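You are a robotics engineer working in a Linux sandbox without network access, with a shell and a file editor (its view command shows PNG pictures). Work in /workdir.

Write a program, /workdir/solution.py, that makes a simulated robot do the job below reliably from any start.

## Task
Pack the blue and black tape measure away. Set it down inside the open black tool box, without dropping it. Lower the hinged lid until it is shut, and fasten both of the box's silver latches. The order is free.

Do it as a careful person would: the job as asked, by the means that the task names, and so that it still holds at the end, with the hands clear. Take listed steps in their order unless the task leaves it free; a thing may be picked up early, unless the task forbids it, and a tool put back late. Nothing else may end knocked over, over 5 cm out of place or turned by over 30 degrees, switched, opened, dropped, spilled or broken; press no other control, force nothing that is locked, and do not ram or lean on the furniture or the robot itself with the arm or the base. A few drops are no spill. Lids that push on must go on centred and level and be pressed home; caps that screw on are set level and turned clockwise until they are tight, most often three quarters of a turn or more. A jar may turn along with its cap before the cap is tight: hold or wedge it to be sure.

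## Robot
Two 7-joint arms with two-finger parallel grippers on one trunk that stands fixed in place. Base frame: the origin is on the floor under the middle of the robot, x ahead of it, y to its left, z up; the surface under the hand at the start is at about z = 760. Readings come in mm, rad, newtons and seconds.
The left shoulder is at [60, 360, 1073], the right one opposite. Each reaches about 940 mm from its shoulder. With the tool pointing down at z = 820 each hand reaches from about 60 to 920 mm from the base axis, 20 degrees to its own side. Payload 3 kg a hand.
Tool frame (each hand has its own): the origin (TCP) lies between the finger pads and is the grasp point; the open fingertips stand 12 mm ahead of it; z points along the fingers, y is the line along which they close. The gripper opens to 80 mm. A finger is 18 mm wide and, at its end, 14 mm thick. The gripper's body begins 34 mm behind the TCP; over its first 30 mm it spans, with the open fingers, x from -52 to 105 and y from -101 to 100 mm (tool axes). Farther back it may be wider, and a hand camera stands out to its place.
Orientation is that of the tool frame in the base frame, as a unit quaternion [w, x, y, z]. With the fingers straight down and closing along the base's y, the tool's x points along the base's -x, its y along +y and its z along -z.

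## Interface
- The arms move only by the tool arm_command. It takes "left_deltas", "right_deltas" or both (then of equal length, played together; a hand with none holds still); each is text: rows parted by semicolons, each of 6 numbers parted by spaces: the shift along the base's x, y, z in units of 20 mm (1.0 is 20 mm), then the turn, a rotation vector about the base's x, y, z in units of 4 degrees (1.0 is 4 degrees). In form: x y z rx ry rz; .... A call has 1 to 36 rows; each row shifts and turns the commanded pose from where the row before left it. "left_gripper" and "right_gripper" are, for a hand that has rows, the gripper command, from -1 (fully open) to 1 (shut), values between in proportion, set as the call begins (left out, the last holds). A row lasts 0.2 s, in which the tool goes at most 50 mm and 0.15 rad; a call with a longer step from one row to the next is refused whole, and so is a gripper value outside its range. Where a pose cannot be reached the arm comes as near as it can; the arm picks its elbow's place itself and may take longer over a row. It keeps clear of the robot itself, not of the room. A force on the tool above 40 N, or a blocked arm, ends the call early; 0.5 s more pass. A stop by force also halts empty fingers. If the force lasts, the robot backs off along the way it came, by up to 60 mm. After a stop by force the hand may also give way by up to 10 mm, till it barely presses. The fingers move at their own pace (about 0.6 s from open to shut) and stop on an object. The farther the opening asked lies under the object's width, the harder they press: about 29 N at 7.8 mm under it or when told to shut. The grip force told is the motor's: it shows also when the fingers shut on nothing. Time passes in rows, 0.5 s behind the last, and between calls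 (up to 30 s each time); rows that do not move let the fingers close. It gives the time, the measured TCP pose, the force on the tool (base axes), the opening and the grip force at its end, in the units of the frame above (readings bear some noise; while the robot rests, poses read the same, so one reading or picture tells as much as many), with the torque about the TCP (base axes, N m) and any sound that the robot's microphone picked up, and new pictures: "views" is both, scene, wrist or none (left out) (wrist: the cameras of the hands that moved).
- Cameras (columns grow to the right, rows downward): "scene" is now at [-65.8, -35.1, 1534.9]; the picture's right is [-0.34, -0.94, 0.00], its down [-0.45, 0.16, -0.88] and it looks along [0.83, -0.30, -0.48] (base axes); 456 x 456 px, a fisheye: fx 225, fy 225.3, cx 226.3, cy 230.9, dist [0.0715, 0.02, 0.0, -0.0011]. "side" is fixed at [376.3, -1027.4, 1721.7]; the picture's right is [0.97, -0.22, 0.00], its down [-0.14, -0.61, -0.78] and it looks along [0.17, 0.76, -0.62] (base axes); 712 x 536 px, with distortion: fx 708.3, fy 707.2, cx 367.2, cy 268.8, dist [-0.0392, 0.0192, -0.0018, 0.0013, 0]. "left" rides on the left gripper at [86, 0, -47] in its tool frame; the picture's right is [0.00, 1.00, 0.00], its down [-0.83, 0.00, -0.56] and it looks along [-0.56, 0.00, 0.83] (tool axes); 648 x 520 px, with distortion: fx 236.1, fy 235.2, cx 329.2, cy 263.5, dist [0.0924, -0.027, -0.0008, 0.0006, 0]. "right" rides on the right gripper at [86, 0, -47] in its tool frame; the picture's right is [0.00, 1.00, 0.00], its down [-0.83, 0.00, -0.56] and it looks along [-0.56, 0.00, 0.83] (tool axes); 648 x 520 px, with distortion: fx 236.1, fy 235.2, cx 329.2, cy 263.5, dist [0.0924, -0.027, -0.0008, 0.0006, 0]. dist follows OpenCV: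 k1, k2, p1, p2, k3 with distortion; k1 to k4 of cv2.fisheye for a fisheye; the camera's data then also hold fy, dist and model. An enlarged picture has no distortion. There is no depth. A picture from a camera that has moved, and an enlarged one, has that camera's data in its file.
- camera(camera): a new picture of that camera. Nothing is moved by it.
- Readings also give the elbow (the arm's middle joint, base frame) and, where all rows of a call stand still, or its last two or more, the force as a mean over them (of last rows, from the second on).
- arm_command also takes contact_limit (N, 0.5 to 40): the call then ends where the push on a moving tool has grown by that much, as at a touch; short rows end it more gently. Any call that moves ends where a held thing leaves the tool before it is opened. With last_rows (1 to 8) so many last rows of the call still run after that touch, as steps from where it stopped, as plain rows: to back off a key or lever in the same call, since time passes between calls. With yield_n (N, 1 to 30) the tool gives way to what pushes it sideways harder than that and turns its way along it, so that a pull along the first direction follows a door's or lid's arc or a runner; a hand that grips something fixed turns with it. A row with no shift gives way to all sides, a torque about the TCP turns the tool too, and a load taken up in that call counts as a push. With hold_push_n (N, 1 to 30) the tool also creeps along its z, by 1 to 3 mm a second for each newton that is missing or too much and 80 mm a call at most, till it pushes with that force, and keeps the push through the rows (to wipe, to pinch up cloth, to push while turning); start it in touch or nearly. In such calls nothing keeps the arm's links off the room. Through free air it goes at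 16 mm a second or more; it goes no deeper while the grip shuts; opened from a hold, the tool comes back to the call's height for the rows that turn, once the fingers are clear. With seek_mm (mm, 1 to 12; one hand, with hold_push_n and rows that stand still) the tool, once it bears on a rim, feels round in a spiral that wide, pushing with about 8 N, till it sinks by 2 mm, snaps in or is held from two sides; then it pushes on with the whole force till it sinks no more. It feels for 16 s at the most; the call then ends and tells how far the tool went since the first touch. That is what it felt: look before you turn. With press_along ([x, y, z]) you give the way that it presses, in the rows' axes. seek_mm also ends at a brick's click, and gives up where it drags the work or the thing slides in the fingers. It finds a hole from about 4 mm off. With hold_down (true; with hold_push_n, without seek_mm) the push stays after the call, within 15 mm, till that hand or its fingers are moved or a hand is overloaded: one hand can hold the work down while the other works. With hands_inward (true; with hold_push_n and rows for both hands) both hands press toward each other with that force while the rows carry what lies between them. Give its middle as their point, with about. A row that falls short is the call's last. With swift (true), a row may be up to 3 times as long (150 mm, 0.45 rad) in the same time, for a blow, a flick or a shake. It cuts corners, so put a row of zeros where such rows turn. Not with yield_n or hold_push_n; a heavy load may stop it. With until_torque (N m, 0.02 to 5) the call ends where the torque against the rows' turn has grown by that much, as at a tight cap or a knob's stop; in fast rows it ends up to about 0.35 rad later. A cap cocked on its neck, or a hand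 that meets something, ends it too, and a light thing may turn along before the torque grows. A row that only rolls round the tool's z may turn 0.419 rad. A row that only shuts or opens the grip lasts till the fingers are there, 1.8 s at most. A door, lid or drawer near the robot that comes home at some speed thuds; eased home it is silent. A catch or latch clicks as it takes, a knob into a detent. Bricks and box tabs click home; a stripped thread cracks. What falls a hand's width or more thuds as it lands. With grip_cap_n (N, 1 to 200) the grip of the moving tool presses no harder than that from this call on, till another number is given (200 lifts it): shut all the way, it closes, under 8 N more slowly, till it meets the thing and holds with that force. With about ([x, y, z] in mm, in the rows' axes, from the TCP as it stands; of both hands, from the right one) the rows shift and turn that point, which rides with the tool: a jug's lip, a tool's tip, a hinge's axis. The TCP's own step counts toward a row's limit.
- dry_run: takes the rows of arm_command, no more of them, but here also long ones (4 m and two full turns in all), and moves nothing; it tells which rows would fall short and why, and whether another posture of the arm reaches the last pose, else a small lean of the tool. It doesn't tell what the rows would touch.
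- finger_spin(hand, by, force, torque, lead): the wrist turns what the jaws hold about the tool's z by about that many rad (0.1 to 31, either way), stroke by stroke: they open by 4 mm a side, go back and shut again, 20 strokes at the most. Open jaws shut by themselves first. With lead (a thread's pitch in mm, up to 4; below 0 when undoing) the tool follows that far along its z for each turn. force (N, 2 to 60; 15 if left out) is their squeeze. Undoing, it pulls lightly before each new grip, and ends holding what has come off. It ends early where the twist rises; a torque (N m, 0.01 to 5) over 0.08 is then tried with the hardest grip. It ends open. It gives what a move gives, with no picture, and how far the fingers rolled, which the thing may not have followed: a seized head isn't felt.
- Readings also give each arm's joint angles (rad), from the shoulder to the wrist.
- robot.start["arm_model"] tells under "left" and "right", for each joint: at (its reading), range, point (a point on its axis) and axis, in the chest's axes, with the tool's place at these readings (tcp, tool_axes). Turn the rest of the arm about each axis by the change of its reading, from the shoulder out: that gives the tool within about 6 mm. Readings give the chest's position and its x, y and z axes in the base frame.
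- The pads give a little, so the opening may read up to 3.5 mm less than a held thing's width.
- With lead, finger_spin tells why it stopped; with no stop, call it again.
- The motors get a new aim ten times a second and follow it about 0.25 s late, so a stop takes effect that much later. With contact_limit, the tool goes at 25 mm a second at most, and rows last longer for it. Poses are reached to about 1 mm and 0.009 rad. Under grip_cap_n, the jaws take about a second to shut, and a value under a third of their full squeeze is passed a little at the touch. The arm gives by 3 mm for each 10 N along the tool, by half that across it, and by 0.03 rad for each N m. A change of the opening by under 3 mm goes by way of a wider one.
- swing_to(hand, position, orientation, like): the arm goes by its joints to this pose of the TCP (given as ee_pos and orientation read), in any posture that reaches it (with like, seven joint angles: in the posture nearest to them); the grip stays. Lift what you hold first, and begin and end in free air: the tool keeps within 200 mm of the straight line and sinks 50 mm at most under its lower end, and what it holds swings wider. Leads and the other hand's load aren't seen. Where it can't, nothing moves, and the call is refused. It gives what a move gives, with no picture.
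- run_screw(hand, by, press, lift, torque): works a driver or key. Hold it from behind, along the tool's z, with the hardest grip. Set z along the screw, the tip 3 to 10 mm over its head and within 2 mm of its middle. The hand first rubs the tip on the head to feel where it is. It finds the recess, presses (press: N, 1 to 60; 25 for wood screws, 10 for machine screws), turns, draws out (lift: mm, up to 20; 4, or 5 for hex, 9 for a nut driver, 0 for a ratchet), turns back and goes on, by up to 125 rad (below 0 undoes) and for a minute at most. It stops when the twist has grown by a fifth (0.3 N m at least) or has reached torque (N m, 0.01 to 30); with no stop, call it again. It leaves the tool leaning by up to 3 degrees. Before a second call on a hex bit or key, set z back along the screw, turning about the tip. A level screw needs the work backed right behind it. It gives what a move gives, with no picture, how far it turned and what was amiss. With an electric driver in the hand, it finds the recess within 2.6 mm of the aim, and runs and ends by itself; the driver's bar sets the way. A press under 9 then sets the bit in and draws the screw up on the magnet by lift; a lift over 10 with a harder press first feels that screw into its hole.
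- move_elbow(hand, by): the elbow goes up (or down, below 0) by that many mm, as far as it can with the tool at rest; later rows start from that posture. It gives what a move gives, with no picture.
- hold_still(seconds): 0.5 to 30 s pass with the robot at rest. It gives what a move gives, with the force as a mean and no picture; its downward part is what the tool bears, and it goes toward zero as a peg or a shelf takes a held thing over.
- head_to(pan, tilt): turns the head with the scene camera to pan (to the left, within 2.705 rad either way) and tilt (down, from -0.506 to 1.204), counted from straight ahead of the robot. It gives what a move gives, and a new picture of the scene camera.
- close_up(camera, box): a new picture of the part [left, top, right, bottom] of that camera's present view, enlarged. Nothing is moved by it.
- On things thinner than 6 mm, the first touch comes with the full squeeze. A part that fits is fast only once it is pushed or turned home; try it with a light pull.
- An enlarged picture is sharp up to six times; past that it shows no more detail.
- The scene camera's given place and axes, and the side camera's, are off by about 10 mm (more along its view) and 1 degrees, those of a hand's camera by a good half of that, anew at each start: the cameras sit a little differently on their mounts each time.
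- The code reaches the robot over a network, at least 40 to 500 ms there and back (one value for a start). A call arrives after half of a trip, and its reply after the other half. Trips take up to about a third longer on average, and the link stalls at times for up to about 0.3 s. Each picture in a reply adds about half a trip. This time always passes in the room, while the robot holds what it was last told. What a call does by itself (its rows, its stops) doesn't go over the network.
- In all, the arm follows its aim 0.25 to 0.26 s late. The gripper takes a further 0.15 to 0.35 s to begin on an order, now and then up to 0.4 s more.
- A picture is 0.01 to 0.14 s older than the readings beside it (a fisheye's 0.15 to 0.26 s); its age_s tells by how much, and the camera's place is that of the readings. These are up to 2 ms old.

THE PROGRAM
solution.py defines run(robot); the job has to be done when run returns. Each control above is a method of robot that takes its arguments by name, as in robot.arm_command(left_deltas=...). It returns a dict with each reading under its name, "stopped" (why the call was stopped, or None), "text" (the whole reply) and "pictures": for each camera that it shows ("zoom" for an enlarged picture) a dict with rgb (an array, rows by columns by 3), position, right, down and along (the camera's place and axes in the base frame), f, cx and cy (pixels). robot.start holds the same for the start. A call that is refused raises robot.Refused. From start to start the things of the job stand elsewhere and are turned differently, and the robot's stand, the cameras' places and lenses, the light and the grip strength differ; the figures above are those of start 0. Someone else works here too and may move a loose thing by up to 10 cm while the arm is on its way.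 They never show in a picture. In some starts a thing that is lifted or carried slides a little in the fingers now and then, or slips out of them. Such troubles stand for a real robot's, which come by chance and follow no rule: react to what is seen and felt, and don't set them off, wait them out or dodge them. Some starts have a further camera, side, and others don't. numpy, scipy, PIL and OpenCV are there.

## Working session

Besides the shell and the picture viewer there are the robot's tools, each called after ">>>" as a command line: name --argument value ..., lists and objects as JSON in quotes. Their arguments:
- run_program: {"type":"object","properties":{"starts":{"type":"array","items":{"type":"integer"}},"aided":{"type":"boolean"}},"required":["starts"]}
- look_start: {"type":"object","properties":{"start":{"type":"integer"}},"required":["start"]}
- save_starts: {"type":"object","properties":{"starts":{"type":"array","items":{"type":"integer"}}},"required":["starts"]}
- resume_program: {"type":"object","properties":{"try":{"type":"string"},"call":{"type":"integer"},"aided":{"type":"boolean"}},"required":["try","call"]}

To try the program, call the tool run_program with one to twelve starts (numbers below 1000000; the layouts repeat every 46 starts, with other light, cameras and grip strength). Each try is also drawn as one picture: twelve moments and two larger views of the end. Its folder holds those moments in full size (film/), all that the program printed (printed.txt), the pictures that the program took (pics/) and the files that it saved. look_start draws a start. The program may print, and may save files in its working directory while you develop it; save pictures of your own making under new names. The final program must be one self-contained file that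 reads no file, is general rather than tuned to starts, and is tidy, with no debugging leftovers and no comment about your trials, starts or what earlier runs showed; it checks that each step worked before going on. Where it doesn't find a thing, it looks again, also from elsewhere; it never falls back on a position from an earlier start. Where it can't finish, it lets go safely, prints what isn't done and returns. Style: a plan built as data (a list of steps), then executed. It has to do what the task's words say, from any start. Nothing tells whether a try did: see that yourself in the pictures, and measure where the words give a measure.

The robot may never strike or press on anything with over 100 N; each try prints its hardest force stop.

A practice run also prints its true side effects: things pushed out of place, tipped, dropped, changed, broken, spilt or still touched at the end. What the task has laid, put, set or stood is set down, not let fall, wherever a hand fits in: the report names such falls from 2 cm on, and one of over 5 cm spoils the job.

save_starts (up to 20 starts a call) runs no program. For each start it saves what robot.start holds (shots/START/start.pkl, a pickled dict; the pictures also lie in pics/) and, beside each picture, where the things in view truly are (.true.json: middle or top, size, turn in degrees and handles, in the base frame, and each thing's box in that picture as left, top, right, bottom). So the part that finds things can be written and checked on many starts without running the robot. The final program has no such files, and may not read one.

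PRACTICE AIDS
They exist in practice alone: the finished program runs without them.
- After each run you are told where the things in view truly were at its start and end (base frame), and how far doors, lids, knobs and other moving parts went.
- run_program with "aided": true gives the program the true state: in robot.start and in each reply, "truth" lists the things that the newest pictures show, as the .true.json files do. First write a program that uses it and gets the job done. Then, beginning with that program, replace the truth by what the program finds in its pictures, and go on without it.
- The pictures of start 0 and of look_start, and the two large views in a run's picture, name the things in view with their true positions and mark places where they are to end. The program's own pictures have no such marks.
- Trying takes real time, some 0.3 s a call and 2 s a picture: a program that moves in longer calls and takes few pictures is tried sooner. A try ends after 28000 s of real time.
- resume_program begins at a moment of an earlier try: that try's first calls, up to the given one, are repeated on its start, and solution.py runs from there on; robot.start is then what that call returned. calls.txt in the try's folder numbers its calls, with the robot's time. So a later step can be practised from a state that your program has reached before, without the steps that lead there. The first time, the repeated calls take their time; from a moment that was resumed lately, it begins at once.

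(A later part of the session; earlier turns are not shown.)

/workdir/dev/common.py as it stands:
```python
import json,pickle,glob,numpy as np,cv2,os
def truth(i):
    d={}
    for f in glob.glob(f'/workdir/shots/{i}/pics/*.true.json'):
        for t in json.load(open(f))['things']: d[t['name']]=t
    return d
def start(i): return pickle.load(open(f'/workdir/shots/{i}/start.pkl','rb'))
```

```bash
cd /workdir && cat src/x_job.py
```

```text
# ---------------------------------------------------------------- the job

NEAREST_EDGE = 490.0
REST = np.array([330.0, -540.0, 1330.0])
# Where the right hand's camera surveys the bench from, what it looks at, and its roll.
SURVEY = [((680, -80, 1300), (760, -150, 760), -70), ((560, -580, 1290), (740, -150, 760), 85),
          ((730, -330, 1290), (730, -200, 760), 130)]
# After a look has failed, the next one is taken from this far aside.
DETOURS = np.array([(-50, 60, 20), (40, -70, 0), (-80, -40, 40), (0, 0, 0)], float)
# The hand that holds the tape measure, its grasp, and the tape measure as it stood.
Held = namedtuple("Held", "hand grasp tape")


def other(hand):
    return HANDS[hand == "left"]


class Job:
    """What is known of the bench, and the robot's actions there."""

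    def __init__(self, robot):
        self.arms = Arms(robot)
        self.room = Room(NEAREST_EDGE, None, None)
        self.mounts = {}
        self.resting = set()
        self.aside, self.detours = np.zeros(3), cycle(DETOURS)
        self.home = None  # where the box belongs
        self.box_seen = False  # whether the box has been looked at since it was last touched
        self.box_pushed = False  # whether the robot itself may have shifted it since
        self.alarms = 0  # how many last looks in a row have not shown it where it was believed to be
        self.held, self.packed = None, False
        self.regrasps = 3  # tries left to take the tape measure up again if it falls into the box
        self.clicked = Counter()  # for each latch, the strokes from the one at which it clicked
        self.fastened = set()

    def shut(self):
        return self.box_seen and self.packed and self.room.box.lid == 0

    def box_is_home(self):
        box, home = self.room.box, self.home
        return not box or (length(box.centre - home.centre) < 25 and abs(wrap(box.facing - home.facing)) < 12)

    # ------------------------------------------------------------ getting about

    def go(self, choice, opening=None):
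        """Takes a hand to the beginning of its stroke."""
        self.resting.discard(choice.hand)
        self.arms.travel(choice.hand, choice.posture, self.room)
        if opening is not None and abs(self.arms.opening(choice.hand) - opening) > 3:
            self.arms.grip(choice.hand, opening)

    def aim_camera(self, hand, eyes, target, rolls):
        options = [(hand, [Point(*viewing_pose(eye, target, roll), 80, self.room)], 5 * rank, None)
                   for rank, eye in enumerate(eyes) for roll in rolls]
        choice = choose(options, self.arms.postures())
        if not choice:
            raise Failed(f"the {hand} hand has no place to look from")
        self.go(choice, 80)

    def rest(self, hand):
        """Takes a hand out of the way, to where it overlooks the bench."""
        if hand not in self.resting:
            eye, target = REST * MIRROR[hand], np.array([720.0, -100.0, TABLE]) * MIRROR[hand]
            self.aim_camera(hand, [eye], target, [bearing(target - eye) - 15 * MIRROR[hand][1]])
            self.resting.add(hand)

    def begin(self, choice, opening=None):
        """Clears the way for a stroke and goes to its beginning."""
        self.rest(other(choice.hand))
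        self.go(choice, opening)

    def reach(self, hand, points):
        """Feels its way through the points; it comes back if it meets something."""
        start = self.arms.aim[hand]
        if not self.arms.move(hand, points, contact_limit=6):
            self.arms.move(hand, [start])
            raise Failed(f"the {hand} hand met something on its way in")

    # ------------------------------------------------------------ looking

    def view(self, hand):
        self.arms.call("hold_still", seconds=0.5)
        return View(self.arms.ask("camera", camera=hand)["pictures"][hand], self.mounts.get(hand, np.zeros(6)))

    def note_box(self, box):
        """Takes in a new pose of the box. If someone else has moved it, it belongs where they put it."""
        believed = self.room.box
        if not believed:
            self.home = box
        elif not self.box_pushed and length(box.centre - believed.centre) > 20:
            self.home = Box(*np.add(self.home, np.subtract(box, believed)))
        self.room = self.room._replace(box=box)
        self.box_seen, self.box_pushed = True, False

    def note_tape(self, tape):
        self.packed = bool(tape) and self.room.box.holds(tape) and not self.regrasps
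        self.room = self.room._replace(tape=None if self.packed else tape)

    def survey(self):
        """Looks over the bench with both hands, and finds its edge, the box and the tape measure."""
        views, aside = [], self.aside
        self.aside = next(self.detours)
        for hand in HANDS[::-1]:
            self.rest(other(hand))
            mirror, own = MIRROR[hand], []
            for eye, target, roll in SURVEY:
                self.aim_camera(hand, [(eye + aside) * mirror, eye * mirror], target * mirror, [roll * mirror[1]])
                own.append(self.view(hand))
            self.rest(hand)
            own.append(self.view(hand))
            if hand not in self.mounts:
                own.append(View(self.arms.robot.start["pictures"][hand]))
                self.mounts[hand] = find_mount(own)
            views += own
        box = find_box(views, self.room.box)
        if not box:
            raise Failed("the tool box was not seen")
        self.note_box(box)
        self.room = self.room._replace(edge=find_edge(views, box))
        self.note_tape(find_tape(views, self.room))
        if not self.room.tape and not self.packed:
            raise Failed("the tape measure was not seen")

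    def inspect(self):
        """Looks at the box from above with each hand in turn: where it stands, its lid and its latches."""
        views, box = [], self.room.box
        for hand in sorted(HANDS, key=lambda hand: hand in self.resting):
            self.rest(other(hand))
            target, height = box.point((20, 0, 850)), 1290 if box.lid > 45 else 1220
            away = heading(-90 * MIRROR[hand][1])
            eyes = [box.point((u, 0, height)) + away * side + self.aside for side in (230, 130, 330) for u in (130, 60, 0)]
            self.aim_camera(hand, eyes, target, range(0, 360, 30))
            views.append(self.view(hand))
        box = find_box(views, box)
        if not box:
            self.aside = next(self.detours)
            raise Failed("the tool box was not seen")
        self.note_box(box)
        self.fastened = {end for end, strokes in self.clicked.items()
                         if box.lid == 0 and (strokes > 2 or not latch_stands_off(views, box, end))}

    def box_was_moved(self, hand):
        """A last look before the hand touches the box. It is trusted less if it keeps telling of a move."""
        believed = self.room.box
        box = find_box([self.view(hand), self.view(other(hand))], believed)
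        if (box.apart(believed) if box else 20) < 10 + 8 * self.alarms:
            self.alarms = 0
            return False
        self.alarms += 1
        if box:
            self.note_box(box._replace(lid=believed.lid))
        self.box_seen = bool(self.held)
        return True

    # ------------------------------------------------------------ the box as a whole

    def slide_box(self, slide):
        """Pinches the handle or a wall, takes the box along the stroke and lets go."""
        if not slide:
            raise Failed("no way was found to slide the box")
        hand, stroke, width = slide.hand, slide.stroke, 22 if slide.note[0] == HANDLE else 4
        self.begin(slide, stroke[0].opening)
        if self.box_was_moved(hand):
            return
        self.box_seen, self.box_pushed = False, True
        self.reach(hand, stroke[1:2])
        held = abs(self.arms.grip(hand, 0) - width) < 8 and self.arms.move(hand, stroke[2:-1], step=8, angle=2.5)
        self.arms.grip(hand, stroke[0].opening)
        self.arms.shift(hand, -65 * self.arms.aim[hand][1][:, 2])
        here = self.arms.aim[hand]
        nearest = min(stroke[1:-1], key=lambda point: length(point.p - here[0]) + 100 * np.abs(point.R - here[1]).max())
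        self.room = self.room._replace(box=(stroke[-1] if held else nearest).room.box)
        if not held:
            raise Failed("the hand lost its hold on the box")

    def put_box_back(self):
        self.slide_box(plan_return(self.room, self.home, self.arms.postures()))

    # ------------------------------------------------------------ the tape measure

    def still_holds(self):
        hand, grasp, tape = self.held
        return self.arms.opening(hand) > held_width(tape, grasp) - 12

    def pick_up_tape(self):
        near, believed = self.arms.postures(), self.room.tape
        plan = plan_packing(self.room, near)
        if self.room.box.holds(believed):
            self.regrasps = self.regrasps - 1 if plan else 0
            if not self.regrasps:
                return self.note_tape(believed)
        if not plan:
            return self.slide_box(plan_towing(self.room, plan_packing, near))
        pick = plan[0]
        hand = pick.hand
        self.begin(pick, 80)
        self.note_tape(find_tape([self.view(hand)], self.room, believed))
        tape = self.room.tape
        if (not tape or tape.flat != believed.flat or length(tape.centre - believed.centre) > 6
                or abs(wrap(tape.yaw - believed.yaw, 180)) > 8):
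            return
        stroke = [point._replace(p=point.p + tape.centre - believed.centre) for point in pick.stroke]
        self.room = self.room._replace(tape=None)
        self.reach(hand, stroke[1:3])
        if abs(self.arms.grip(hand, 0) - held_width(tape, pick.note)) > 7:
            self.arms.grip(hand, 80)
            self.arms.move(hand, stroke[1::-1])
            raise Failed("the fingers did not close on the tape measure")
        self.held = Held(hand, pick.note, tape)
        if not self.arms.move(hand, stroke[3:], step=15) or not self.still_holds():
            raise Failed("the tape measure did not come up with the hand")

    def pack_tape(self):
        hand, grasp, tape = self.held
        put = choose(set_down_options(self.room._replace(tape=tape), hand, grasp), self.arms.postures())
        if not put:
            return self.set_tape_back()
        self.begin(put)
        if not self.box_was_moved(hand):
            self.set_tape_down(put)

    def set_tape_back(self):
        hand, grasp, tape = self.held
        put = choose(set_back_options(self.room._replace(tape=tape), hand, grasp), self.arms.postures())
        if not put:
            raise Failed("no place was found for the tape measure")
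        self.begin(put)
        self.set_tape_down(put)

    def set_tape_down(self, put):
        """Lowers the tape measure till it bears, lets go, and looks how it stands."""
        hand, (above, near, down) = put.hand, put.stroke
        if not self.still_holds():
            raise Failed("the tape measure has slipped out of the fingers")
        self.reach(hand, [near])
        for _ in range(3):
            self.arms.move(hand, [(down.p - 10 * Z, down.R)], step=2, contact_limit=3)
            height = self.arms.pose(hand)[0][2] - down.p[2]
            if height < 4:
                break
        if height > 18 or not self.still_holds():
            self.arms.move(hand, [near, above], step=15)
            raise Failed("the tape measure did not come down on the floor")
        self.arms.grip(hand, down.opening)
        self.held = None
        if self.room.box.holds(put.note):
            self.regrasps = 0
        self.arms.move(hand, [above], step=15)
        self.note_tape(find_tape([self.view(hand)], self.room, put.note))

    # ------------------------------------------------------------ the lid

    def lower_lid(self):
        near = self.arms.postures()
        plan = plan_lowering(self.room, near)
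        if not plan:
            return self.slide_box(plan_towing(self.room, plan_lowering, near))
        fork = plan[0]
        hand, stroke = fork.hand, fork.stroke
        self.begin(fork, 80)
        if self.box_was_moved(hand):
            return
        self.box_seen, self.box_pushed = False, True
        self.reach(hand, stroke[1:2])
        if not self.arms.move(hand, stroke[2:-1], step=12, angle=3):
            here = self.arms.aim[hand][0]
            passed = int(np.argmin([length(point.p - here) for point in stroke[1:-1]]))
            self.arms.move(hand, stroke[passed::-1], step=12, angle=3)
            raise Failed("the lid did not come down with the hand")
        self.ease_lid_home(hand, self.room.box.v * fork.note)
        self.room = self.room.with_box(lid=0)

    def ease_lid_home(self, hand, outward):
        """The lid rests on the fingertip, which feels its way down past the edge of the rim."""
        clicks = self.arms.clicks
        self.arms.shift(hand, 3 * outward, step=2)
        lowest = self.arms.aim[hand][0][2] - (LAST_GAP - 5)
        for _ in range(4):
            drop = self.arms.aim[hand][0][2] - lowest
            if self.arms.shift(hand, -drop * Z, step=0.8, contact_limit=2.5) or self.arms.clicks > clicks:
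                break
            self.arms.shift(hand, 3 * outward + 2 * Z, step=1)
        self.arms.shift(hand, 10 * outward + 2 * Z, step=2)
        self.arms.shift(hand, 40 * outward)

    # ------------------------------------------------------------ the latches

    def fasten_latches(self):
        near, ends = self.arms.postures(), sorted({1, -1} - self.fastened)
        plan = plan_latching(self.room, ends, near)
        if not plan:
            return self.slide_box(plan_swivelling(self.room, lambda room: plan_latching(room, ends), near))
        for latch in plan:
            hand, stroke, clicks = latch.hand, latch.stroke, self.arms.clicks
            self.begin(latch, 80)
            if self.box_was_moved(hand):
                return
            self.box_seen, self.box_pushed = False, True
            self.arms.grip(hand, 0)
            self.reach(hand, stroke[1:2])
            if self.arms.move(hand, stroke[2:5], contact_limit=10):
                self.arms.move(hand, stroke[5:6], step=2, contact_limit=6)
            else:
                self.arms.shift(hand, 45 * self.room.box.u)
            self.arms.move(hand, stroke[6:])
            if self.arms.clicks > clicks or self.clicked[latch.note]:
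                self.clicked[latch.note] += 1
                self.box_pushed = False

    # ------------------------------------------------------------ mishaps and the end

    def take_stock(self):
        """After a step has failed: what is no longer known for sure."""
        if self.held and not self.still_holds():
            self.held = None
        self.box_seen = bool(self.held)
        self.room = self.room._replace(tape=None)

    def clear_hands(self):
        if self.held:
            self.set_tape_back()
        for hand in HANDS:
            self.rest(hand)


# Each time, the first step is taken that is ready, not done and has tries left; a mishap thus leads back.
Step = namedtuple("Step", "name act ready done tries")
PLAN = [
    Step("find the tool box and the tape measure", Job.survey,
         lambda job: True, lambda job: job.room.tape or job.held or job.packed, 5),
    Step("see how the box stands", Job.inspect,
         lambda job: job.room.box, lambda job: job.box_seen, 5),
    Step("pick the tape measure up", Job.pick_up_tape,
         lambda job: job.box_seen and job.room.tape, lambda job: job.held or job.packed, 10),
    Step("set the tape measure down in the box", Job.pack_tape,
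         lambda job: job.held, lambda job: job.packed, 8),
    Step("lower the lid", Job.lower_lid,
         lambda job: job.box_seen and job.packed, lambda job: job.packed and job.room.box.lid == 0, 8),
    Step("fasten both latches", Job.fasten_latches,
         Job.shut, lambda job: len(job.fastened) == 2, 10),
    Step("put the box back in its place", Job.put_box_back,
         Job.shut, Job.box_is_home, 5),
    Step("take the hands clear", Job.clear_hands,
         lambda job: True, lambda job: len(job.resting) == 2 and not job.held, 3),
]


def run(robot):
    job = Job(robot)
    misses = Counter()
    while steps := [step for step in PLAN if misses[step] < step.tries and step.ready(job) and not step.done(job)]:
        step = steps[0]
        try:
            step.act(job)
        except Failed as failure:
            print(f"Could not {step.name}: {failure}.")
            job.take_stock()
        misses[step] += not step.done(job)
    for step in PLAN:
        if not step.done(job):
            print(f"Not done: {step.name}.")
```

```bash
cd /workdir && cat src/d_robot.py && cat dev/p2.py
```

```text
# ---------------------------------------------------------------- moving the arms

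class Arms:
    """The robot's controls, with the latest readings and each hand's commanded pose."""

    def __init__(self, robot):
        self.robot = robot
        self.reading = robot.start
        self.aim = {hand: self.pose(hand) for hand in HANDS}
        self.clicks = 0

    def ask(self, control, **arguments):
        try:
            return getattr(self.robot, control)(**arguments)
        except self.robot.Refused as refusal:
            raise Refusal(f"{control} was refused: {refusal}") from None

    def call(self, control, **arguments):
        """Gives a command and keeps its readings. Tells whether it ran to its end."""
        self.reading = self.ask(control, **arguments)
        self.clicks += str(self.reading.get("heard")).count("click")
        return not self.reading["stopped"]

    def pose(self, hand):
        w, x, y, z = self.reading[hand + "_orientation"]
        return np.array(self.reading[hand + "_ee_pos"]), Rotation.from_quat([x, y, z, w]).as_matrix()

    def joints(self, hand):
        return np.array(self.reading[hand + "_joint angles"])

    def postures(self):
        return {hand: self.joints(hand) for hand in HANDS}

    def opening(self, hand):
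        return self.reading[hand + "_opening"]

    def move(self, hand, poses, step=25.0, angle=5.0, **options):
        """Moves the tool straight through the poses. Tells whether it went all the way."""
        path = [self.aim[hand]]
        for pose in poses:
            path += zip(*between(*path[-1], pose[0], pose[1], step, angle))
        rows = [np.r_[(b[0] - a[0]) / 20, Rotation.from_matrix(b[1] @ a[1].T).as_rotvec(degrees=True) / 4]
                for a, b in zip(path, path[1:])]
        for first in range(0, len(rows), 36):
            text = ";".join(" ".join(f"{x:.4f}" for x in row) for row in rows[first:first + 36])
            if not self.call("arm_command", **{hand + "_deltas": text}, **options):
                self.aim[hand] = self.pose(hand)
                return False
        arrived = length(self.pose(hand)[0] - path[-1][0]) < 12
        self.aim[hand] = path[-1] if arrived else self.pose(hand)
        return arrived

    def shift(self, hand, offset, **options):
        p, R = self.aim[hand]
        return self.move(hand, [(p + offset, R)], **options)

    def grip(self, hand, opening):
        """Opens or shuts the fingers and gives the opening that they reach."""
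        self.move(hand, [self.aim[hand]], **{hand + "_gripper": 1 - opening / 40})
        return self.opening(hand)

    def swing(self, hand, goal):
        """Takes the arm to a posture in short joint moves."""
        start = self.joints(hand)
        for q in np.linspace(start, goal, int(np.abs(goal - start).max() / 0.7) + 2)[1:]:
            (p,), (R,) = tool_pose(hand, q[None])
            x, y, z, w = Rotation.from_matrix(R).as_quat().tolist()
            if not self.call("swing_to", hand=hand, position=p.tolist(), orientation=[w, x, y, z], like=q.tolist()):
                self.aim[hand] = self.pose(hand)
                raise Failed(f"the {hand} arm was stopped on its way: {self.reading['stopped']}")
            self.aim[hand] = p, R

    def travel(self, hand, goal, room):
        """Takes the arm to a posture through free air."""
        for seed in range(6):
            corners = route(hand, self.joints(hand), goal, room, self.opening(hand), seed)
            if corners:
                with suppress(Refusal):
                    for corner in corners:
                        self.swing(hand, corner)
                    return
        raise Failed(f"the {hand} arm finds no free way")


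exec(open('/workdir/dev/ld.py').read())
for i in map(int,sys.argv[1:]):
    t=time.time(); room=true_room(i); 
    f=f'/workdir/dev/out/room{i}.pkl'
    import pickle,os
    if os.path.exists(f): room=room._replace(box=Box(*pickle.load(open(f,'rb'))))
    pl=plan_packing(room)
    if not pl:
        c=plan_towing(room,plan_packing); room=room._replace(box=c.note[1]); pickle.dump(tuple(room.box),open(f,'wb')); pl=plan_packing(room)
    pick=pl[0]; h=pick.hand; q=pick.posture[None]
    for a,b in zip(pick.stroke,pick.stroke[1:]):
        for p,R in zip(*between(a.p,a.R,b.p,b.R,30,10)): q,_=follow(h,q,p[None],R[None])
    q=q[0]; put=choose(set_down_options(room,h,pick.note),{h:q}); bare=room._replace(tape=None)
    w=held_width(room.tape,pick.note)
    for seed in range(6):
        c=route(h,q,put.posture,bare,w if w<40 else 72,seed)
        if c: break
    Q=np.concatenate([np.linspace(a,b,20) for a,b in zip([q]+c,c)]); P,R=tool_pose(h,Q)
    up=R@(R[0].T@Z); tilt=np.degrees(np.arccos(up[:,2].clip(-1,1)))
    print(i,h[0],tuple(map(int,pick.note)),'legs',len(c),'tilt',round(tilt.max()),'z',round(P[:,2].max()),'edge',round(P[:,0].min()-room.edge),'far',round(P[:,0].max()-room.edge),'dq',np.abs(put.posture-q).max().round(1),'len',round(length(np.diff(P,axis=0)).sum()),round(length(P[0]-P[-1])),flush=True)
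```

```bash
cd /workdir && cat src/a_geometry.py src/b_arm.py
```

```text
"""Put the tape measure into the tool box, lower the lid and fasten both latches."""
from collections import Counter, namedtuple
from contextlib import suppress
from itertools import combinations, cycle, product

import cv2
import numpy as np
from scipy.ndimage import maximum_filter
from scipy.optimize import least_squares, minimize
from scipy.spatial import cKDTree
from scipy.spatial.transform import Rotation

X, Y, Z = np.eye(3)
HANDS = ("left", "right")
TABLE = 760.0


class Failed(Exception):
    """A step could not be done."""


class Refusal(Failed):
    """The robot refused a call and did not move."""


# ---------------------------------------------------------------- geometry

def cos(degrees):
    return np.cos(np.radians(degrees))


def sin(degrees):
    return np.sin(np.radians(degrees))


def wrap(degrees, period=360):
    return (degrees + period / 2) % period - period / 2


def dot(a, b):
    return (a * b).sum(-1)


def length(a):
    return np.sqrt(dot(a, a))


def unit(a):
    return a / length(a)[..., None]


def heading(degrees):
    return np.array([cos(degrees), sin(degrees), 0.0])


def bearing(a):
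    return np.degrees(np.arctan2(a[1], a[0]))


def turn(axis, degrees):
    return Rotation.from_rotvec(unit(axis) * np.radians(degrees)).as_matrix()


def axes(along, across):
    """Tool axes with the fingers pointing `along` and closing `across`."""
    z = unit(along)
    y = unit(across - z * dot(z, across))
    return np.array([np.cross(y, z), y, z]).T


def rolled(R, side):
    """The same grasp with the camera on one side (1) or the other (-1)."""
    return R * [side, side, 1]


def block_distance(points, low, high, rounding=0.0):
    """Signed distance of points to an axis-parallel block."""
    low, high = np.asarray(low, float), np.asarray(high, float)
    d = np.abs(points - (low + high) / 2) - (high - low) / 2 + rounding
    return length(np.maximum(d, 0)) + np.minimum(d.max(-1), 0) - rounding


class Box(namedtuple("Box", "x y facing lid")):
    """The tool box. Its own axes: u toward the latches, v along the hinge, z up."""

    HALF_WIDTH, HALF_LENGTH, RIM, FLOOR = 102.0, 198.0, 883.0, 767.0
    HINGE = np.array([-106.0, 0.0, 884.0])
    LID_LENGTH, LID_DEPTH, HANDLE = 210.0, 55.0, 84.0
    LATCH_V = 112.0
    SPREAD = 110.0  # mean distance of the friction under the box from its weight

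    @property
    def centre(self):
        return np.array([self.x, self.y, 0.0])

    @property
    def u(self):
        return heading(self.facing)

    @property
    def v(self):
        return heading(self.facing + 90)

    @property
    def frame(self):
        return np.array([self.u, self.v, Z])

    @property
    def lid_frame(self):
        """Rows: from the hinge to the lid's front, along the hinge, out of the lid's top."""
        c, s = cos(self.lid), sin(self.lid)
        return np.array([c * self.u + s * Z, self.v, c * Z - s * self.u])

    @property
    def weight(self):
        """The point under its centre of mass, which the open lid draws toward the hinge."""
        return self.point((-70 if self.lid > 45 else 0, 0, TABLE))

    def apart(self, other):
        """How far its corners lie at most from those of another pose."""
        corners = [(u, v, 0) for u in (-100, 100) for v in (-200, 200)]
        return length(self.point(corners) - other.point(corners)).max()

    def point(self, uvz):
        return self.centre + np.asarray(uvz, float) @ self.frame

    def lid_point(self, place):
        return self.point(self.HINGE) + np.asarray(place, float) @ self.lid_frame

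    def local(self, points):
        return (points - self.centre) @ self.frame.T

    def holds(self, tape):
        u, v, _ = self.local(tape.centre)
        return abs(u) < self.HALF_WIDTH and abs(v) < self.HALF_LENGTH

    def distance(self, points):
        p = self.local(points)
        q = (points - self.point(self.HINGE)) @ self.lid_frame.T
        p[..., 1], q[..., 1] = np.abs(p[..., 1]), np.abs(q[..., 1])
        taper = np.clip(p[..., 2] - self.FLOOR, 0, 120) / 17
        hollow = block_distance(p, (-92, -188, self.FLOOR), (92, 188, 2000)) - taper
        body = np.maximum(block_distance(p, (-106, -200, 700), (104, 200, self.RIM)), -hollow)
        latch = block_distance(p, (102, 90, 846), (169, 134, 868))
        lid = block_distance(q, (0, -200, 0), (211, 200, self.LID_DEPTH), 3)
        keeper = block_distance(q, (208, 90, 0), (222, 134, 28))
        handle = block_distance(q, (96, -85, 55), (116, 85, self.HANDLE))
        return np.minimum.reduce([body, latch, lid, keeper, handle])


class Tape(namedtuple("Tape", "x y yaw flat floor")):
    """The tape measure. It stands upright, or lies on one face (`flat` is 1 or -1), at the height `floor`."""

    @property
    def size(self):
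        return np.array([72.0, 67.0, 32.0] if self.flat else [72.0, 32.0, 67.0])

    @property
    def centre(self):
        return np.array([self.x, self.y, self.floor + self.size[2] / 2])

    def distance(self, points):
        return block_distance((points - self.centre) @ turn(Z, self.yaw), -self.size / 2, self.size / 2, 12)


class Room(namedtuple("Room", "edge box tape")):
    """What the arms keep clear of; `edge` is the x of the bench's front edge.

    As long as the box is not found, all the space that it could take up is kept clear of.
    """

    # The bench, and the equipment at its back and its ends: depth from the edge, span of y, height.
    FIXTURES = [(0, -2000, 2000, 0), (300, -2000, 2000, 28), (375, -2000, 2000, 260), (270, -2000, -480, 110),
                (0, 620, 2000, 60), (285, 600, 2000, 260), (0, 820, 2000, 300)]

    def with_box(self, **changes):
        return self._replace(box=self.box._replace(**changes))

    def distance(self, points):
        parts = [block_distance(points, (self.edge + depth, right, 0), (2000, left, TABLE + height))
                 for depth, right, left, height in self.FIXTURES]
        parts.append(block_distance(points, (-400, -200, 0), (230, 200, 1700)))
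        if self.box:
            parts.append(self.box.distance(points))
        else:
            parts.append(block_distance(points, (330, -2000, 0), (2000, 2000, TABLE + 340)))
        if self.tape:
            parts.append(self.tape.distance(points))
        return np.minimum.reduce(parts)


# ---------------------------------------------------------------- arm model

SHOULDER = np.array([60.0, -360.0, 1073.0])
UPPER_ARM, FOREARM, ELBOW_OFFSET, WRIST_OFFSET, HAND_LENGTH = 316.0, 384.0, 82.5, 88.0, 207.0
JOINT_LOW = np.array([-2.862, -1.728, -2.862, 0.75, -2.862, 0.05, -3.648])
JOINT_HIGH = np.array([2.862, 1.728, 2.862, 3.037, 2.862, 3.124, 2.077])
MIRROR = {"left": np.array([1.0, -1.0, 1.0]), "right": np.ones(3)}
FOREARM_BALLS = np.array([(0, 0, 52), (0, 40, 52), (0, 80, 52), (60, 92, 36), (110, 85, 36),
                          (160, 62, 42), (220, 5, 56), (280, 0, 58), (330, 0, 58)], float)


def mirrored(hand, p, R):
    """The left arm is the mirror image of the right one, for which the model is written."""
    m = MIRROR[hand]
    return p * m, R * m * m[:, None]


def right_arm(q):
    """For postures q (n, 7): joint axes, a point on each of them, and the tool's pose."""
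    x, y, z = (np.tile(a, (len(q), 1)) for a in (X, Y, Z))
    at = np.tile(SHOULDER, (len(q), 1))
    joint_axes, points = [], []
    for k in range(7):
        c, s = np.cos(q[:, k:k + 1]), np.sin(q[:, k:k + 1])
        if k == 3:
            at = at + ELBOW_OFFSET * x + UPPER_ARM * z
        elif k == 4:
            at = at - ELBOW_OFFSET * x + FOREARM * z
        elif k == 6:
            at = at - WRIST_OFFSET * x
        if k % 2:
            x, z = x * c - z * s, x * s + z * c
        else:
            x, y = x * c + y * s, y * c - x * s
        joint_axes.append(y if k % 2 else z)
        points.append(at)
    return np.stack(joint_axes, 1), np.stack(points, 1), at + HAND_LENGTH * z, np.stack([x, y, z], 2)


def tool_pose(hand, q):
    return mirrored(hand, *right_arm(q)[2:])


def postures(hand, p, R, count):
    """Up to `count` postures, spread over the elbow's circle, that bring the tool to a pose."""
    def angle(a, b, about):
        return np.arctan2(dot(np.cross(a, b), about), dot(a, b))

    p, R = mirrored(hand, p, R)
    q7 = np.tile(np.linspace(JOINT_LOW[6], JOINT_HIGH[6], 200), 2)
    branch = np.repeat([1, -1], 200)[:, None]
    c, s = np.cos(q7)[:, None], np.sin(q7)[:, None]
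    a6 = R[:, 1] * c + R[:, 0] * s
    wrist = p - HAND_LENGTH * R[:, 2] - WRIST_OFFSET * (R[:, 1] * s - R[:, 0] * c) - SHOULDER
    span, line = length(wrist), unit(wrist)
    l1, l2 = np.hypot(UPPER_ARM, ELBOW_OFFSET), np.hypot(FOREARM, ELBOW_OFFSET)
    b1, b2 = np.arctan2(ELBOW_OFFSET, UPPER_ARM), np.arctan2(ELBOW_OFFSET, FOREARM)
    with np.errstate(invalid="ignore"):
        q4 = np.arccos((span ** 2 - l1 ** 2 - l2 ** 2) / (2 * l1 * l2)) + b1 + b2
        lean = np.arccos((span ** 2 + l2 ** 2 - l1 ** 2) / (2 * span * l2)) + b2
        e = unit(line - a6 * dot(line, a6)[:, None])
        share = (np.cos(lean) / dot(line, e))[:, None]
        a5 = e * share + branch * np.cross(a6, e) * np.sqrt(1 - share ** 2)
    a4 = unit(np.cross(line, a5))
    a3 = a5 * np.cos(q4)[:, None] - np.cross(a4, a5) * np.sin(q4)[:, None]
    q5, q6 = angle(a4, a6, a5), angle(a5, R[:, 2], a6)
    shoulders = []
    for flip in (1, -1):
        q1 = np.arctan2(flip * a3[:, 1], flip * a3[:, 0])
        q3 = angle(np.stack([-np.sin(q1), np.cos(q1), 0 * q1], 1), a4, a3)
        shoulders.append(np.stack([q1, flip * np.arccos(np.clip(a3[:, 2], -1, 1)), q3, q4, q5, q6, q7], 1))
    twist = [np.abs(q[:, [0, 2]]).sum(1, keepdims=True) for q in shoulders]
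    q = np.where(twist[0] < twist[1], *shoulders)
    q = q[joint_room(q) > 0.05]
    return q[np.unique(np.linspace(0, len(q) - 1, count).astype(int))] if len(q) else q


def joint_room(q):
    return np.minimum(q - JOINT_LOW, JOINT_HIGH - q).min(-1)


def follow(hand, q, p, R):
    """The postures that the arm's controller takes from q to nearby poses, and the miss in mm."""
    p, R = mirrored(hand, p, R)
    for _ in range(3):
        joint_axes, points, tcp, tool = right_arm(q)
        twist = np.cross(tool, R, axis=1).sum(2) / 2
        error = np.concatenate([(p - tcp) / 300, twist], 1)
        J = np.concatenate([np.cross(joint_axes, tcp[:, None] - points) / 300, joint_axes], 2)
        normal = J.transpose(0, 2, 1) @ J + 1e-4 * np.eye(6)
        q = q + (J @ np.linalg.solve(normal, error[..., None]))[..., 0]
    return q, 300 * length(error)


def arm_balls(hand, q):
    """Balls that cover the arm from its upper part to the flange."""
    a, points, _, R = right_arm(q)
    elbow, wrist, flange = points[:, 3], points[:, 4], points[:, 6]
    centres = [wrist - back * a[:, 4] + out * a[:, 5] for back, out, _ in FOREARM_BALLS]
    centres += [elbow + k * a[:, 3] for k in (-45, 0, 45)]
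    centres += [SHOULDER + 230 * a[:, 2], (wrist + flange) / 2, flange - 20 * R[:, :, 2]]
    return np.stack(centres, 1) * MIRROR[hand], np.r_[FOREARM_BALLS[:, 2], 60, 60, 60, 65, 50, 48]


def hand_balls(hand, p, R, opening=None):
    """Balls that cover the hand and its camera, and the fingers if their opening is given."""
    k = 1 if hand == "left" else -1
    balls = [(92, 0, -56, 17), (70, 0, -69, 7), (50, 0, -81, 7), (0, 0, -135, 45), (0, 0, -170, 45),
             (0, k * 50, -132, 26), (0, k * 72, -128, 18), (0, -k * 85, -115, 14)]
    balls += [(-41, y, z, 12) for y in (-6, 6) for z in (-53, -69)]
    for y in np.linspace(-84, 84, 8):
        balls += [(0, y, -52, 18), (0, y * 0.95, -75, 26), (0, y * 0.9, -98, 30)]
    if opening is not None:
        for side, (out, z, r) in product((-1, 1), [(7, 4, 8), (10, -8, 9), (16, -22, 11)]):
            balls.append((0, side * (opening / 2 + out), z, r))
    balls = np.array(balls, float)
    return p[..., None, :] + balls[:, :3] @ np.swapaxes(R, -1, -2), balls[:, 3]


def clearance(room, balls):
    centres, radii = balls
    return (room.distance(centres) - radii).min(-1)


def body_clearance(room, hand, q, opening):
    """For postures q: the gap between the room and the arm with its hand and what that holds."""
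    p, R = tool_pose(hand, q)
    gap = np.minimum(clearance(room, arm_balls(hand, q)), clearance(room, hand_balls(hand, p, R, opening)))
    return np.minimum(gap, room.distance(p + 10 * R[:, :, 2]) - 50) if 10 < opening < 69 else gap
```

```bash
cd /workdir && cat src/f_strokes.py; cat dev/ld.py; cat dev/ed.py
```

```text
# ---------------------------------------------------------------- strokes with the tape measure

# `endwise`: the fingers close along the tape measure's length; `pitch`: the hand's lean in degrees.
Grasp = namedtuple("Grasp", "endwise pitch side")
GRASPS = [Grasp(*values) for values in product((False, True), (0, 15, 30, 45), (1, -1))]


def own_end(box, hand):
    """The sign of v at the end of the box that is on this hand's side."""
    return -np.sign(box.v[1]) * MIRROR[hand][1]


def held_width(tape, grasp):
    return 66.0 if tape.flat or grasp.endwise else 32.0


def grasp_pose(tape, grasp):
    yaw = tape.yaw + 90 * grasp.endwise
    along = heading(yaw) * sin(grasp.pitch) - Z * cos(grasp.pitch)
    back = 8 if held_width(tape, grasp) < 40 else 4
    return tape.centre - back * along, rolled(axes(along, heading(yaw + 90)), grasp.side)


def pick_options(room, hand, grasp):
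    """Strokes: in sight of the tape measure, near it, at it, lifted."""
    tape, bare = room.tape, room._replace(tape=None)
    width = held_width(tape, grasp)
    for flip in (0, 180):
        p, R = grasp_pose(tape._replace(yaw=tape.yaw + flip), grasp)
        away = 1.7 * Z if room.box.holds(tape) else -R[:, 2]
        stroke = [Point(p + 75 * away + 15 * Z, R, 80, room), Point(p + 45 * away, R, 80, bare),
                  Point(p, R, 80, bare), Point(p + 160 * Z, R, width, bare)]
        yield hand, stroke, (width - 32) / 2 + grasp.pitch / 10, grasp


def set_down_options(room, hand, grasp):
    """Strokes: above the box, just over its floor, on its floor."""
    box, bare = room.box, room._replace(tape=None)
    width = held_width(room.tape, grasp)
    release = min(width + 24, 80)
    across = np.arange(-50, 51, 10.0)[:, None] * box.u
    for yaw, flip, v in product((-45, -30, -15, 0, 15, 30, 45), (0, 180), (85, 65, 30, -40)):
        x, y, _ = box.point((0, v * own_end(box, hand), 0))
        tape = Tape(x, y, box.facing + yaw + flip - 90 * grasp.endwise, room.tape.flat, box.FLOOR)
        p, R = grasp_pose(tape, grasp)
        gaps = np.minimum(clearance(box, hand_balls(hand, p + across, R, release)), 18)
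        if gaps.max() > HAND_GAP:
            shift = across[(gaps + across[:, 0] * -0.01).argmax()]
            p = p + shift
            stroke = [Point(p + 155 * Z, R, width, bare), Point(p + 25 * Z, R, width, bare), Point(p, R, release, bare)]
            yield hand, stroke, 0, tape._replace(x=x + shift[0], y=y + shift[1])


def set_back_options(room, hand, grasp):
    """The same strokes to a free place on the bench, at or near where the tape measure stood."""
    bare, width = room._replace(tape=None), held_width(room.tape, grasp)
    for dx, dy, flip in product((0, -60), (0, -80, 80), (0, 180)):
        tape = Tape(room.tape.x + dx, room.tape.y + dy, room.tape.yaw + flip, room.tape.flat, TABLE)
        if room.box.distance(tape.centre) > 55 and tape.x > room.edge + 45:
            p, R = grasp_pose(tape, grasp)
            stroke = [Point(p + 160 * Z, R, width, bare), Point(p + 25 * Z, R, width, bare), Point(p, R, 80, bare)]
            yield hand, stroke, np.hypot(dx, dy) / 4, tape


def plan_packing(room, near=None):
    """A stroke that picks the tape measure up and one that sets it down in the box."""
    best = None
    picks = [choose(pick_options(room, hand, grasp), near) for hand in HANDS for grasp in GRASPS]
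    for pick in sorted(filter(None, picks), key=lambda pick: -pick.score):
        if best and pick.score + 150 < best[0].score + best[1].score:
            break
        put = choose(set_down_options(room, pick.hand, pick.note))
        if put and (best is None or pick.score + put.score > best[0].score + best[1].score):
            best = pick, put
    return best


# ---------------------------------------------------------------- strokes at the lid

LAST_GAP = 26.0  # between the lid and the rim, at the lower finger, when the lid has been carried down


def fork_pose(box, e, end, yaw, side, dip, back=0):
    """The open hand astride the lid's side.

    The upper finger tips the lid over; from then on the lid's wall rests on the middle of the lower pad,
    behind which it would catch.
    """
    _, v, n = box.lid_frame
    tilt = np.interp(box.lid, (10, 45, 64, 80), (22, 8, 6, -dip))
    overlap = max(13, 21 - 80 * sin(tilt))
    below = np.interp(box.lid, (10, 45), (5, 12))
    level = turn(n, yaw) @ v * -end
    R = rolled(axes(level * cos(tilt) - n * sin(tilt), n), side)
    lower_tip = box.lid_point((e, end * (200 - overlap), -below))
    return lower_tip + 40 * (n * cos(tilt) + level * sin(tilt)) - (12 + back) * R[:, 2], R


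def fork_options(room):
    """Strokes that take the lid's side between the open fingers and carry it nearly shut."""
    box = room.box
    for hand, e, first, side, dip in product(HANDS, (180, 140), (-50, -35, -20, 0, 20, 35, 50), (1, -1), (0, 12)):
        end = own_end(box, hand)
        entry = Point(*fork_pose(box, e, end, first, side, dip, 55 + dip), 80, room)
        if not rate(hand, [entry]):
            continue
        rooms = [room.with_box(lid=lid) for lid in np.linspace(box.lid, np.degrees(LAST_GAP / e), int(box.lid / 7) + 2)]
        for last in (-20, 0, 20):
            stroke = [Point(*fork_pose(now.box, e, end, yaw, side, dip), None, now)
                      for now, yaw in zip(rooms, np.linspace(first, last, len(rooms)))]
            out = stroke[-1]._replace(p=stroke[-1].p + 45 * end * box.v - 15 * Z)
            yield hand, [entry, *stroke, out], 0.3 * abs(last) + 0.1 * abs(first) + 0.5 * dip + (180 - e) / 8, end


def plan_lowering(room, near=None):
    fork = choose(fork_options(room), near)
    return fork and [fork]


# ---------------------------------------------------------------- strokes at the latches

# The way (u, z) of the shut fingers' tip: under the latch, up with it, over its catch and back.
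LATCH_WAY = [(215, 900), (190, 830), (150, 830), (150, 880), (140, 894), (113, 896), (165, 900), (190, 960)]
FINGERTIP = np.array([(x, y, 12.0) for x in (-9, 9) for y in (-6, 6)])


def latch_options(room, end):
    box = room.box
    for hand, pitch, yaw, side in product(HANDS, (30, 42, 55), (-40, -20, 0, 20, 40), (1, -1)):
        R = rolled(axes(-heading(box.facing + yaw) * cos(pitch) - Z * sin(pitch), heading(box.facing + yaw + 90)), side)
        corners = FINGERTIP @ R.T
        tip = corners[(corners @ box.u).argmin()]
        tip = tip - box.v * dot(tip - corners.mean(0), box.v) / 2
        stroke = [Point(box.point((u, end * box.LATCH_V, z)) - tip, R, None, room) for u, z in LATCH_WAY]
        yield hand, stroke, abs(yaw) / 3, end


def plan_latching(room, ends, near=None):
    """A stroke for each of these latches."""
    plan = []
    for end in ends:
        plan.append(choose(latch_options(room, end), near))
        if not plan[-1]:
            return None
    return plan


# ---------------------------------------------------------------- strokes that slide the box

HANDLE = "handle"
WALL_SPOTS = [(50, 196), (50, -196), (100, 0), (100, 160), (100, -160)]
GOOD_SCORE = 130


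def stands_well(room):
    """Whether the box stands firmly on the bench and clear of the things on it."""
    box = room.box
    corners = box.point([(u, v, TABLE) for u in (-90, 90) for v in (-186, 186)])
    return (box.weight[0] > room.edge + 25 and box.x > room.edge + 50 and corners[:, 0].max() < room.edge + 290
            and corners[:, 1].min() > -470 and corners[:, 1].max() < 600
            and (room.tape is None or box.distance(room.tape.centre) > 45))


def hold(box, spot):
    """Where to pinch the box, and how the fingers point and close there: at its handle or a wall."""
    e, _, n = box.lid_frame
    if spot == HANDLE:
        return box.lid_point((106, 0, 74)), -n, e
    return box.point((*spot, 868)), -Z, box.v if abs(spot[1]) > 180 else box.u


def slide_options(room, spot, boxes):
    """Strokes that take hold of the box, slide it through the given poses and come away."""
    for hand, lean, side in product(HANDS, (-45, -25, 0, 25, 45), (1, -1)):
        stroke = []
        for box in boxes:
            p, along, across = hold(box, spot)
            stroke.append(Point(p, rolled(axes(turn(across, lean) @ along, across), side), None, room._replace(box=box)))
        first, last = (point._replace(p=point.p - 65 * point.R[:, 2], opening=70) for point in (stroke[0], stroke[-1]))
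        yield hand, [first, *stroke, last], abs(lean) / 3, (spot, boxes[-1])


def towed(box, spot, shift):
    """The poses that the open box takes as it trails behind a spot that is moved by `shift`."""
    boxes = [box]
    for _ in range(4):
        held = hold(box, spot)[0] + shift / 4
        arm = (held - shift / 8 - box.weight) * (1, 1, 0)
        swing = np.cross(arm, shift / 4)[2] / (dot(arm, arm) + box.SPREAD ** 2)
        box = box._replace(facing=box.facing + np.degrees(swing))
        dx, dy, _ = held - hold(box, spot)[0]
        box = box._replace(x=box.x + dx, y=box.y + dy)
        boxes.append(box)
    return boxes


def best_slide(room, slides, planner, near):
    """Of the slides (spot, boxes), the first after which `planner` finds a good plan, else the best."""
    best, best_score, tried = None, -np.inf, [room.box]
    for spot, boxes in slides:
        if min(box.apart(boxes[-1]) for box in tried) < 35:
            continue
        if not all(stands_well(room._replace(box=box)) for box in boxes[2:]):
            continue
        slide = choose(slide_options(room, spot, boxes), near)
        if not slide:
            continue
        tried.append(boxes[-1])
        plan = planner(room._replace(box=boxes[-1]))
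        score = min(choice.score for choice in plan) if plan else -np.inf
        if score > best_score:
            best, best_score = slide, score
        if best_score > GOOD_SCORE - len(tried):
            break
    return best


def plan_towing(room, planner, near=None):
    """A short tow of the open box that makes room for what `planner` plans."""
    shifts = sorted((np.array([x, y, 0.0]) for x in range(-150, 151, 30) for y in range(-120, 121, 40)), key=length)
    spots = [spot for spot in WALL_SPOTS if choose(slide_options(room, spot, [room.box]))]
    return best_slide(room, ((spot, towed(room.box, spot, shift)) for shift in shifts for spot in spots), planner, near)


def swivelled(box, x, goal):
    """The poses of the shut box as it is drawn to the depth x, turned about its handle and slid to a goal.

    The fingers twist on the handle, so they turn a little too far, and the slide at the end lets the box catch up.
    """
    angle = wrap(goal.facing - box.facing)
    y = box.y if length(goal.centre - (x, box.y, 0)) > 35 or abs(angle) < 10 else goal.y + np.copysign(35, box.y - goal.y)
    turns = np.linspace(0, angle + np.clip(angle, -12, 12), int(abs(angle) / 15) + 2)
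    return [box] + [box._replace(x=x, y=y, facing=box.facing + turned) for turned in turns] + [goal]


def plan_swivelling(room, planner, near=None):
    """A slide of the shut box by its handle that makes room for what `planner` plans."""
    box = room.box
    moves = product((0, 30, -30, 60, -60, 90, -90, 120, -120, 150, -150), (0, -60, 60), (room.edge + 70, box.x + 50))
    goals = [Box(x, box.y + dy, box.facing + angle, 0)
             for angle, dy, x in sorted(moves, key=lambda move: abs(move[0]) + abs(move[1]) / 2)]
    slides = ((HANDLE, swivelled(box, goal.x, goal)) for goal in goals if cos(goal.facing) < 0.3)
    return best_slide(room, slides, planner, near)


def plan_return(room, home, near=None):
    """A slide of the shut box by its handle to where it stood, or as near as the arms reach."""
    for short, x in product((0, 15), (room.box.x, room.edge + 70)):
        boxes = swivelled(room.box, x, home._replace(x=home.x - short, lid=0))
        if all(stands_well(room._replace(box=box)) for box in boxes[2:-2]):
            slide = choose(slide_options(room, HANDLE, boxes), near)
            if slide:
                return slide
    return None


import glob,sys,time
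sys.path.insert(0,'/workdir/dev')
for f in sorted(glob.glob('/workdir/src/[a-y]_*.py')): exec(compile(open(f).read(),f,'exec'))
from common import truth,start
np.set_printoptions(precision=2,suppress=True,linewidth=170)
def true_room(i,edge=None):
    t=truth(i); b=t['tool box']; tp=t['tape measure']
    box=Box(b['centre'][0],b['centre'][1],b['yaw']-90,105)
    return Room(min((520,570,620),key=lambda e:abs(e-EDGES[i]+8)) if edge is None else edge,box,Tape(tp['centre'][0],tp['centre'][1],tp['yaw'],False,TABLE))
EDGES={0: 557, 1: 541, 2: 661, 3: 571, 4: 581, 5: 629, 6: 593, 7: 517, 8: 587, 9: 629, 10: 579, 11: 579, 12: 589, 13: 573, 14: 581, 15: 601, 16: 577, 17: 655, 18: 589, 19: 579, 20: 527, 21: 599, 22: 619, 23: 573, 24: 633, 25: 621, 26: 573, 27: 569, 28: 581, 29: 587, 30: 599, 31: 577, 32: 591, 33: 581, 34: 577, 35: 577, 36: 587, 37: 643, 38: 619, 39: 617, 40: 581, 41: 581, 42: 645, 43: 617, 44: 579, 45: 581}
YSHIFT={0: 8, 1: 10, 2: -34, 3: 18, 4: 44, 5: -4, 6: -18, 7: 0, 8: 22, 9: 12, 10: 12, 11: -42, 12: 38, 13: 4, 14: 28, 15: 34, 16: -64, 17: -14, 18: -64, 19: -4, 20: 30, 21: -26, 22: 26, 23: 56, 24: 34, 25: 34, 26: -70, 27: 48, 28: 58, 29: -44, 30: -42, 31: 60, 32: 52, 33: -2, 34: 8, 35: 80, 36: 24, 37: 50, 38: -26, 39: 10, 40: 0, 41: 2, 42: -68, 43: -48, 44: -38, 45: 62}
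def edit(f,*pairs):
    f='/workdir/'+f; s=open(f).read()
    for a,b in pairs:
        if isinstance(a,tuple): i=s.index(a[0]); j=s.index(a[1],i) if a[1] else len(s); s=s[:i]+b+s[j:]
        else: assert a in s,(f,a); s=s.replace(a,b)
    open(f,'w').write(s)
```

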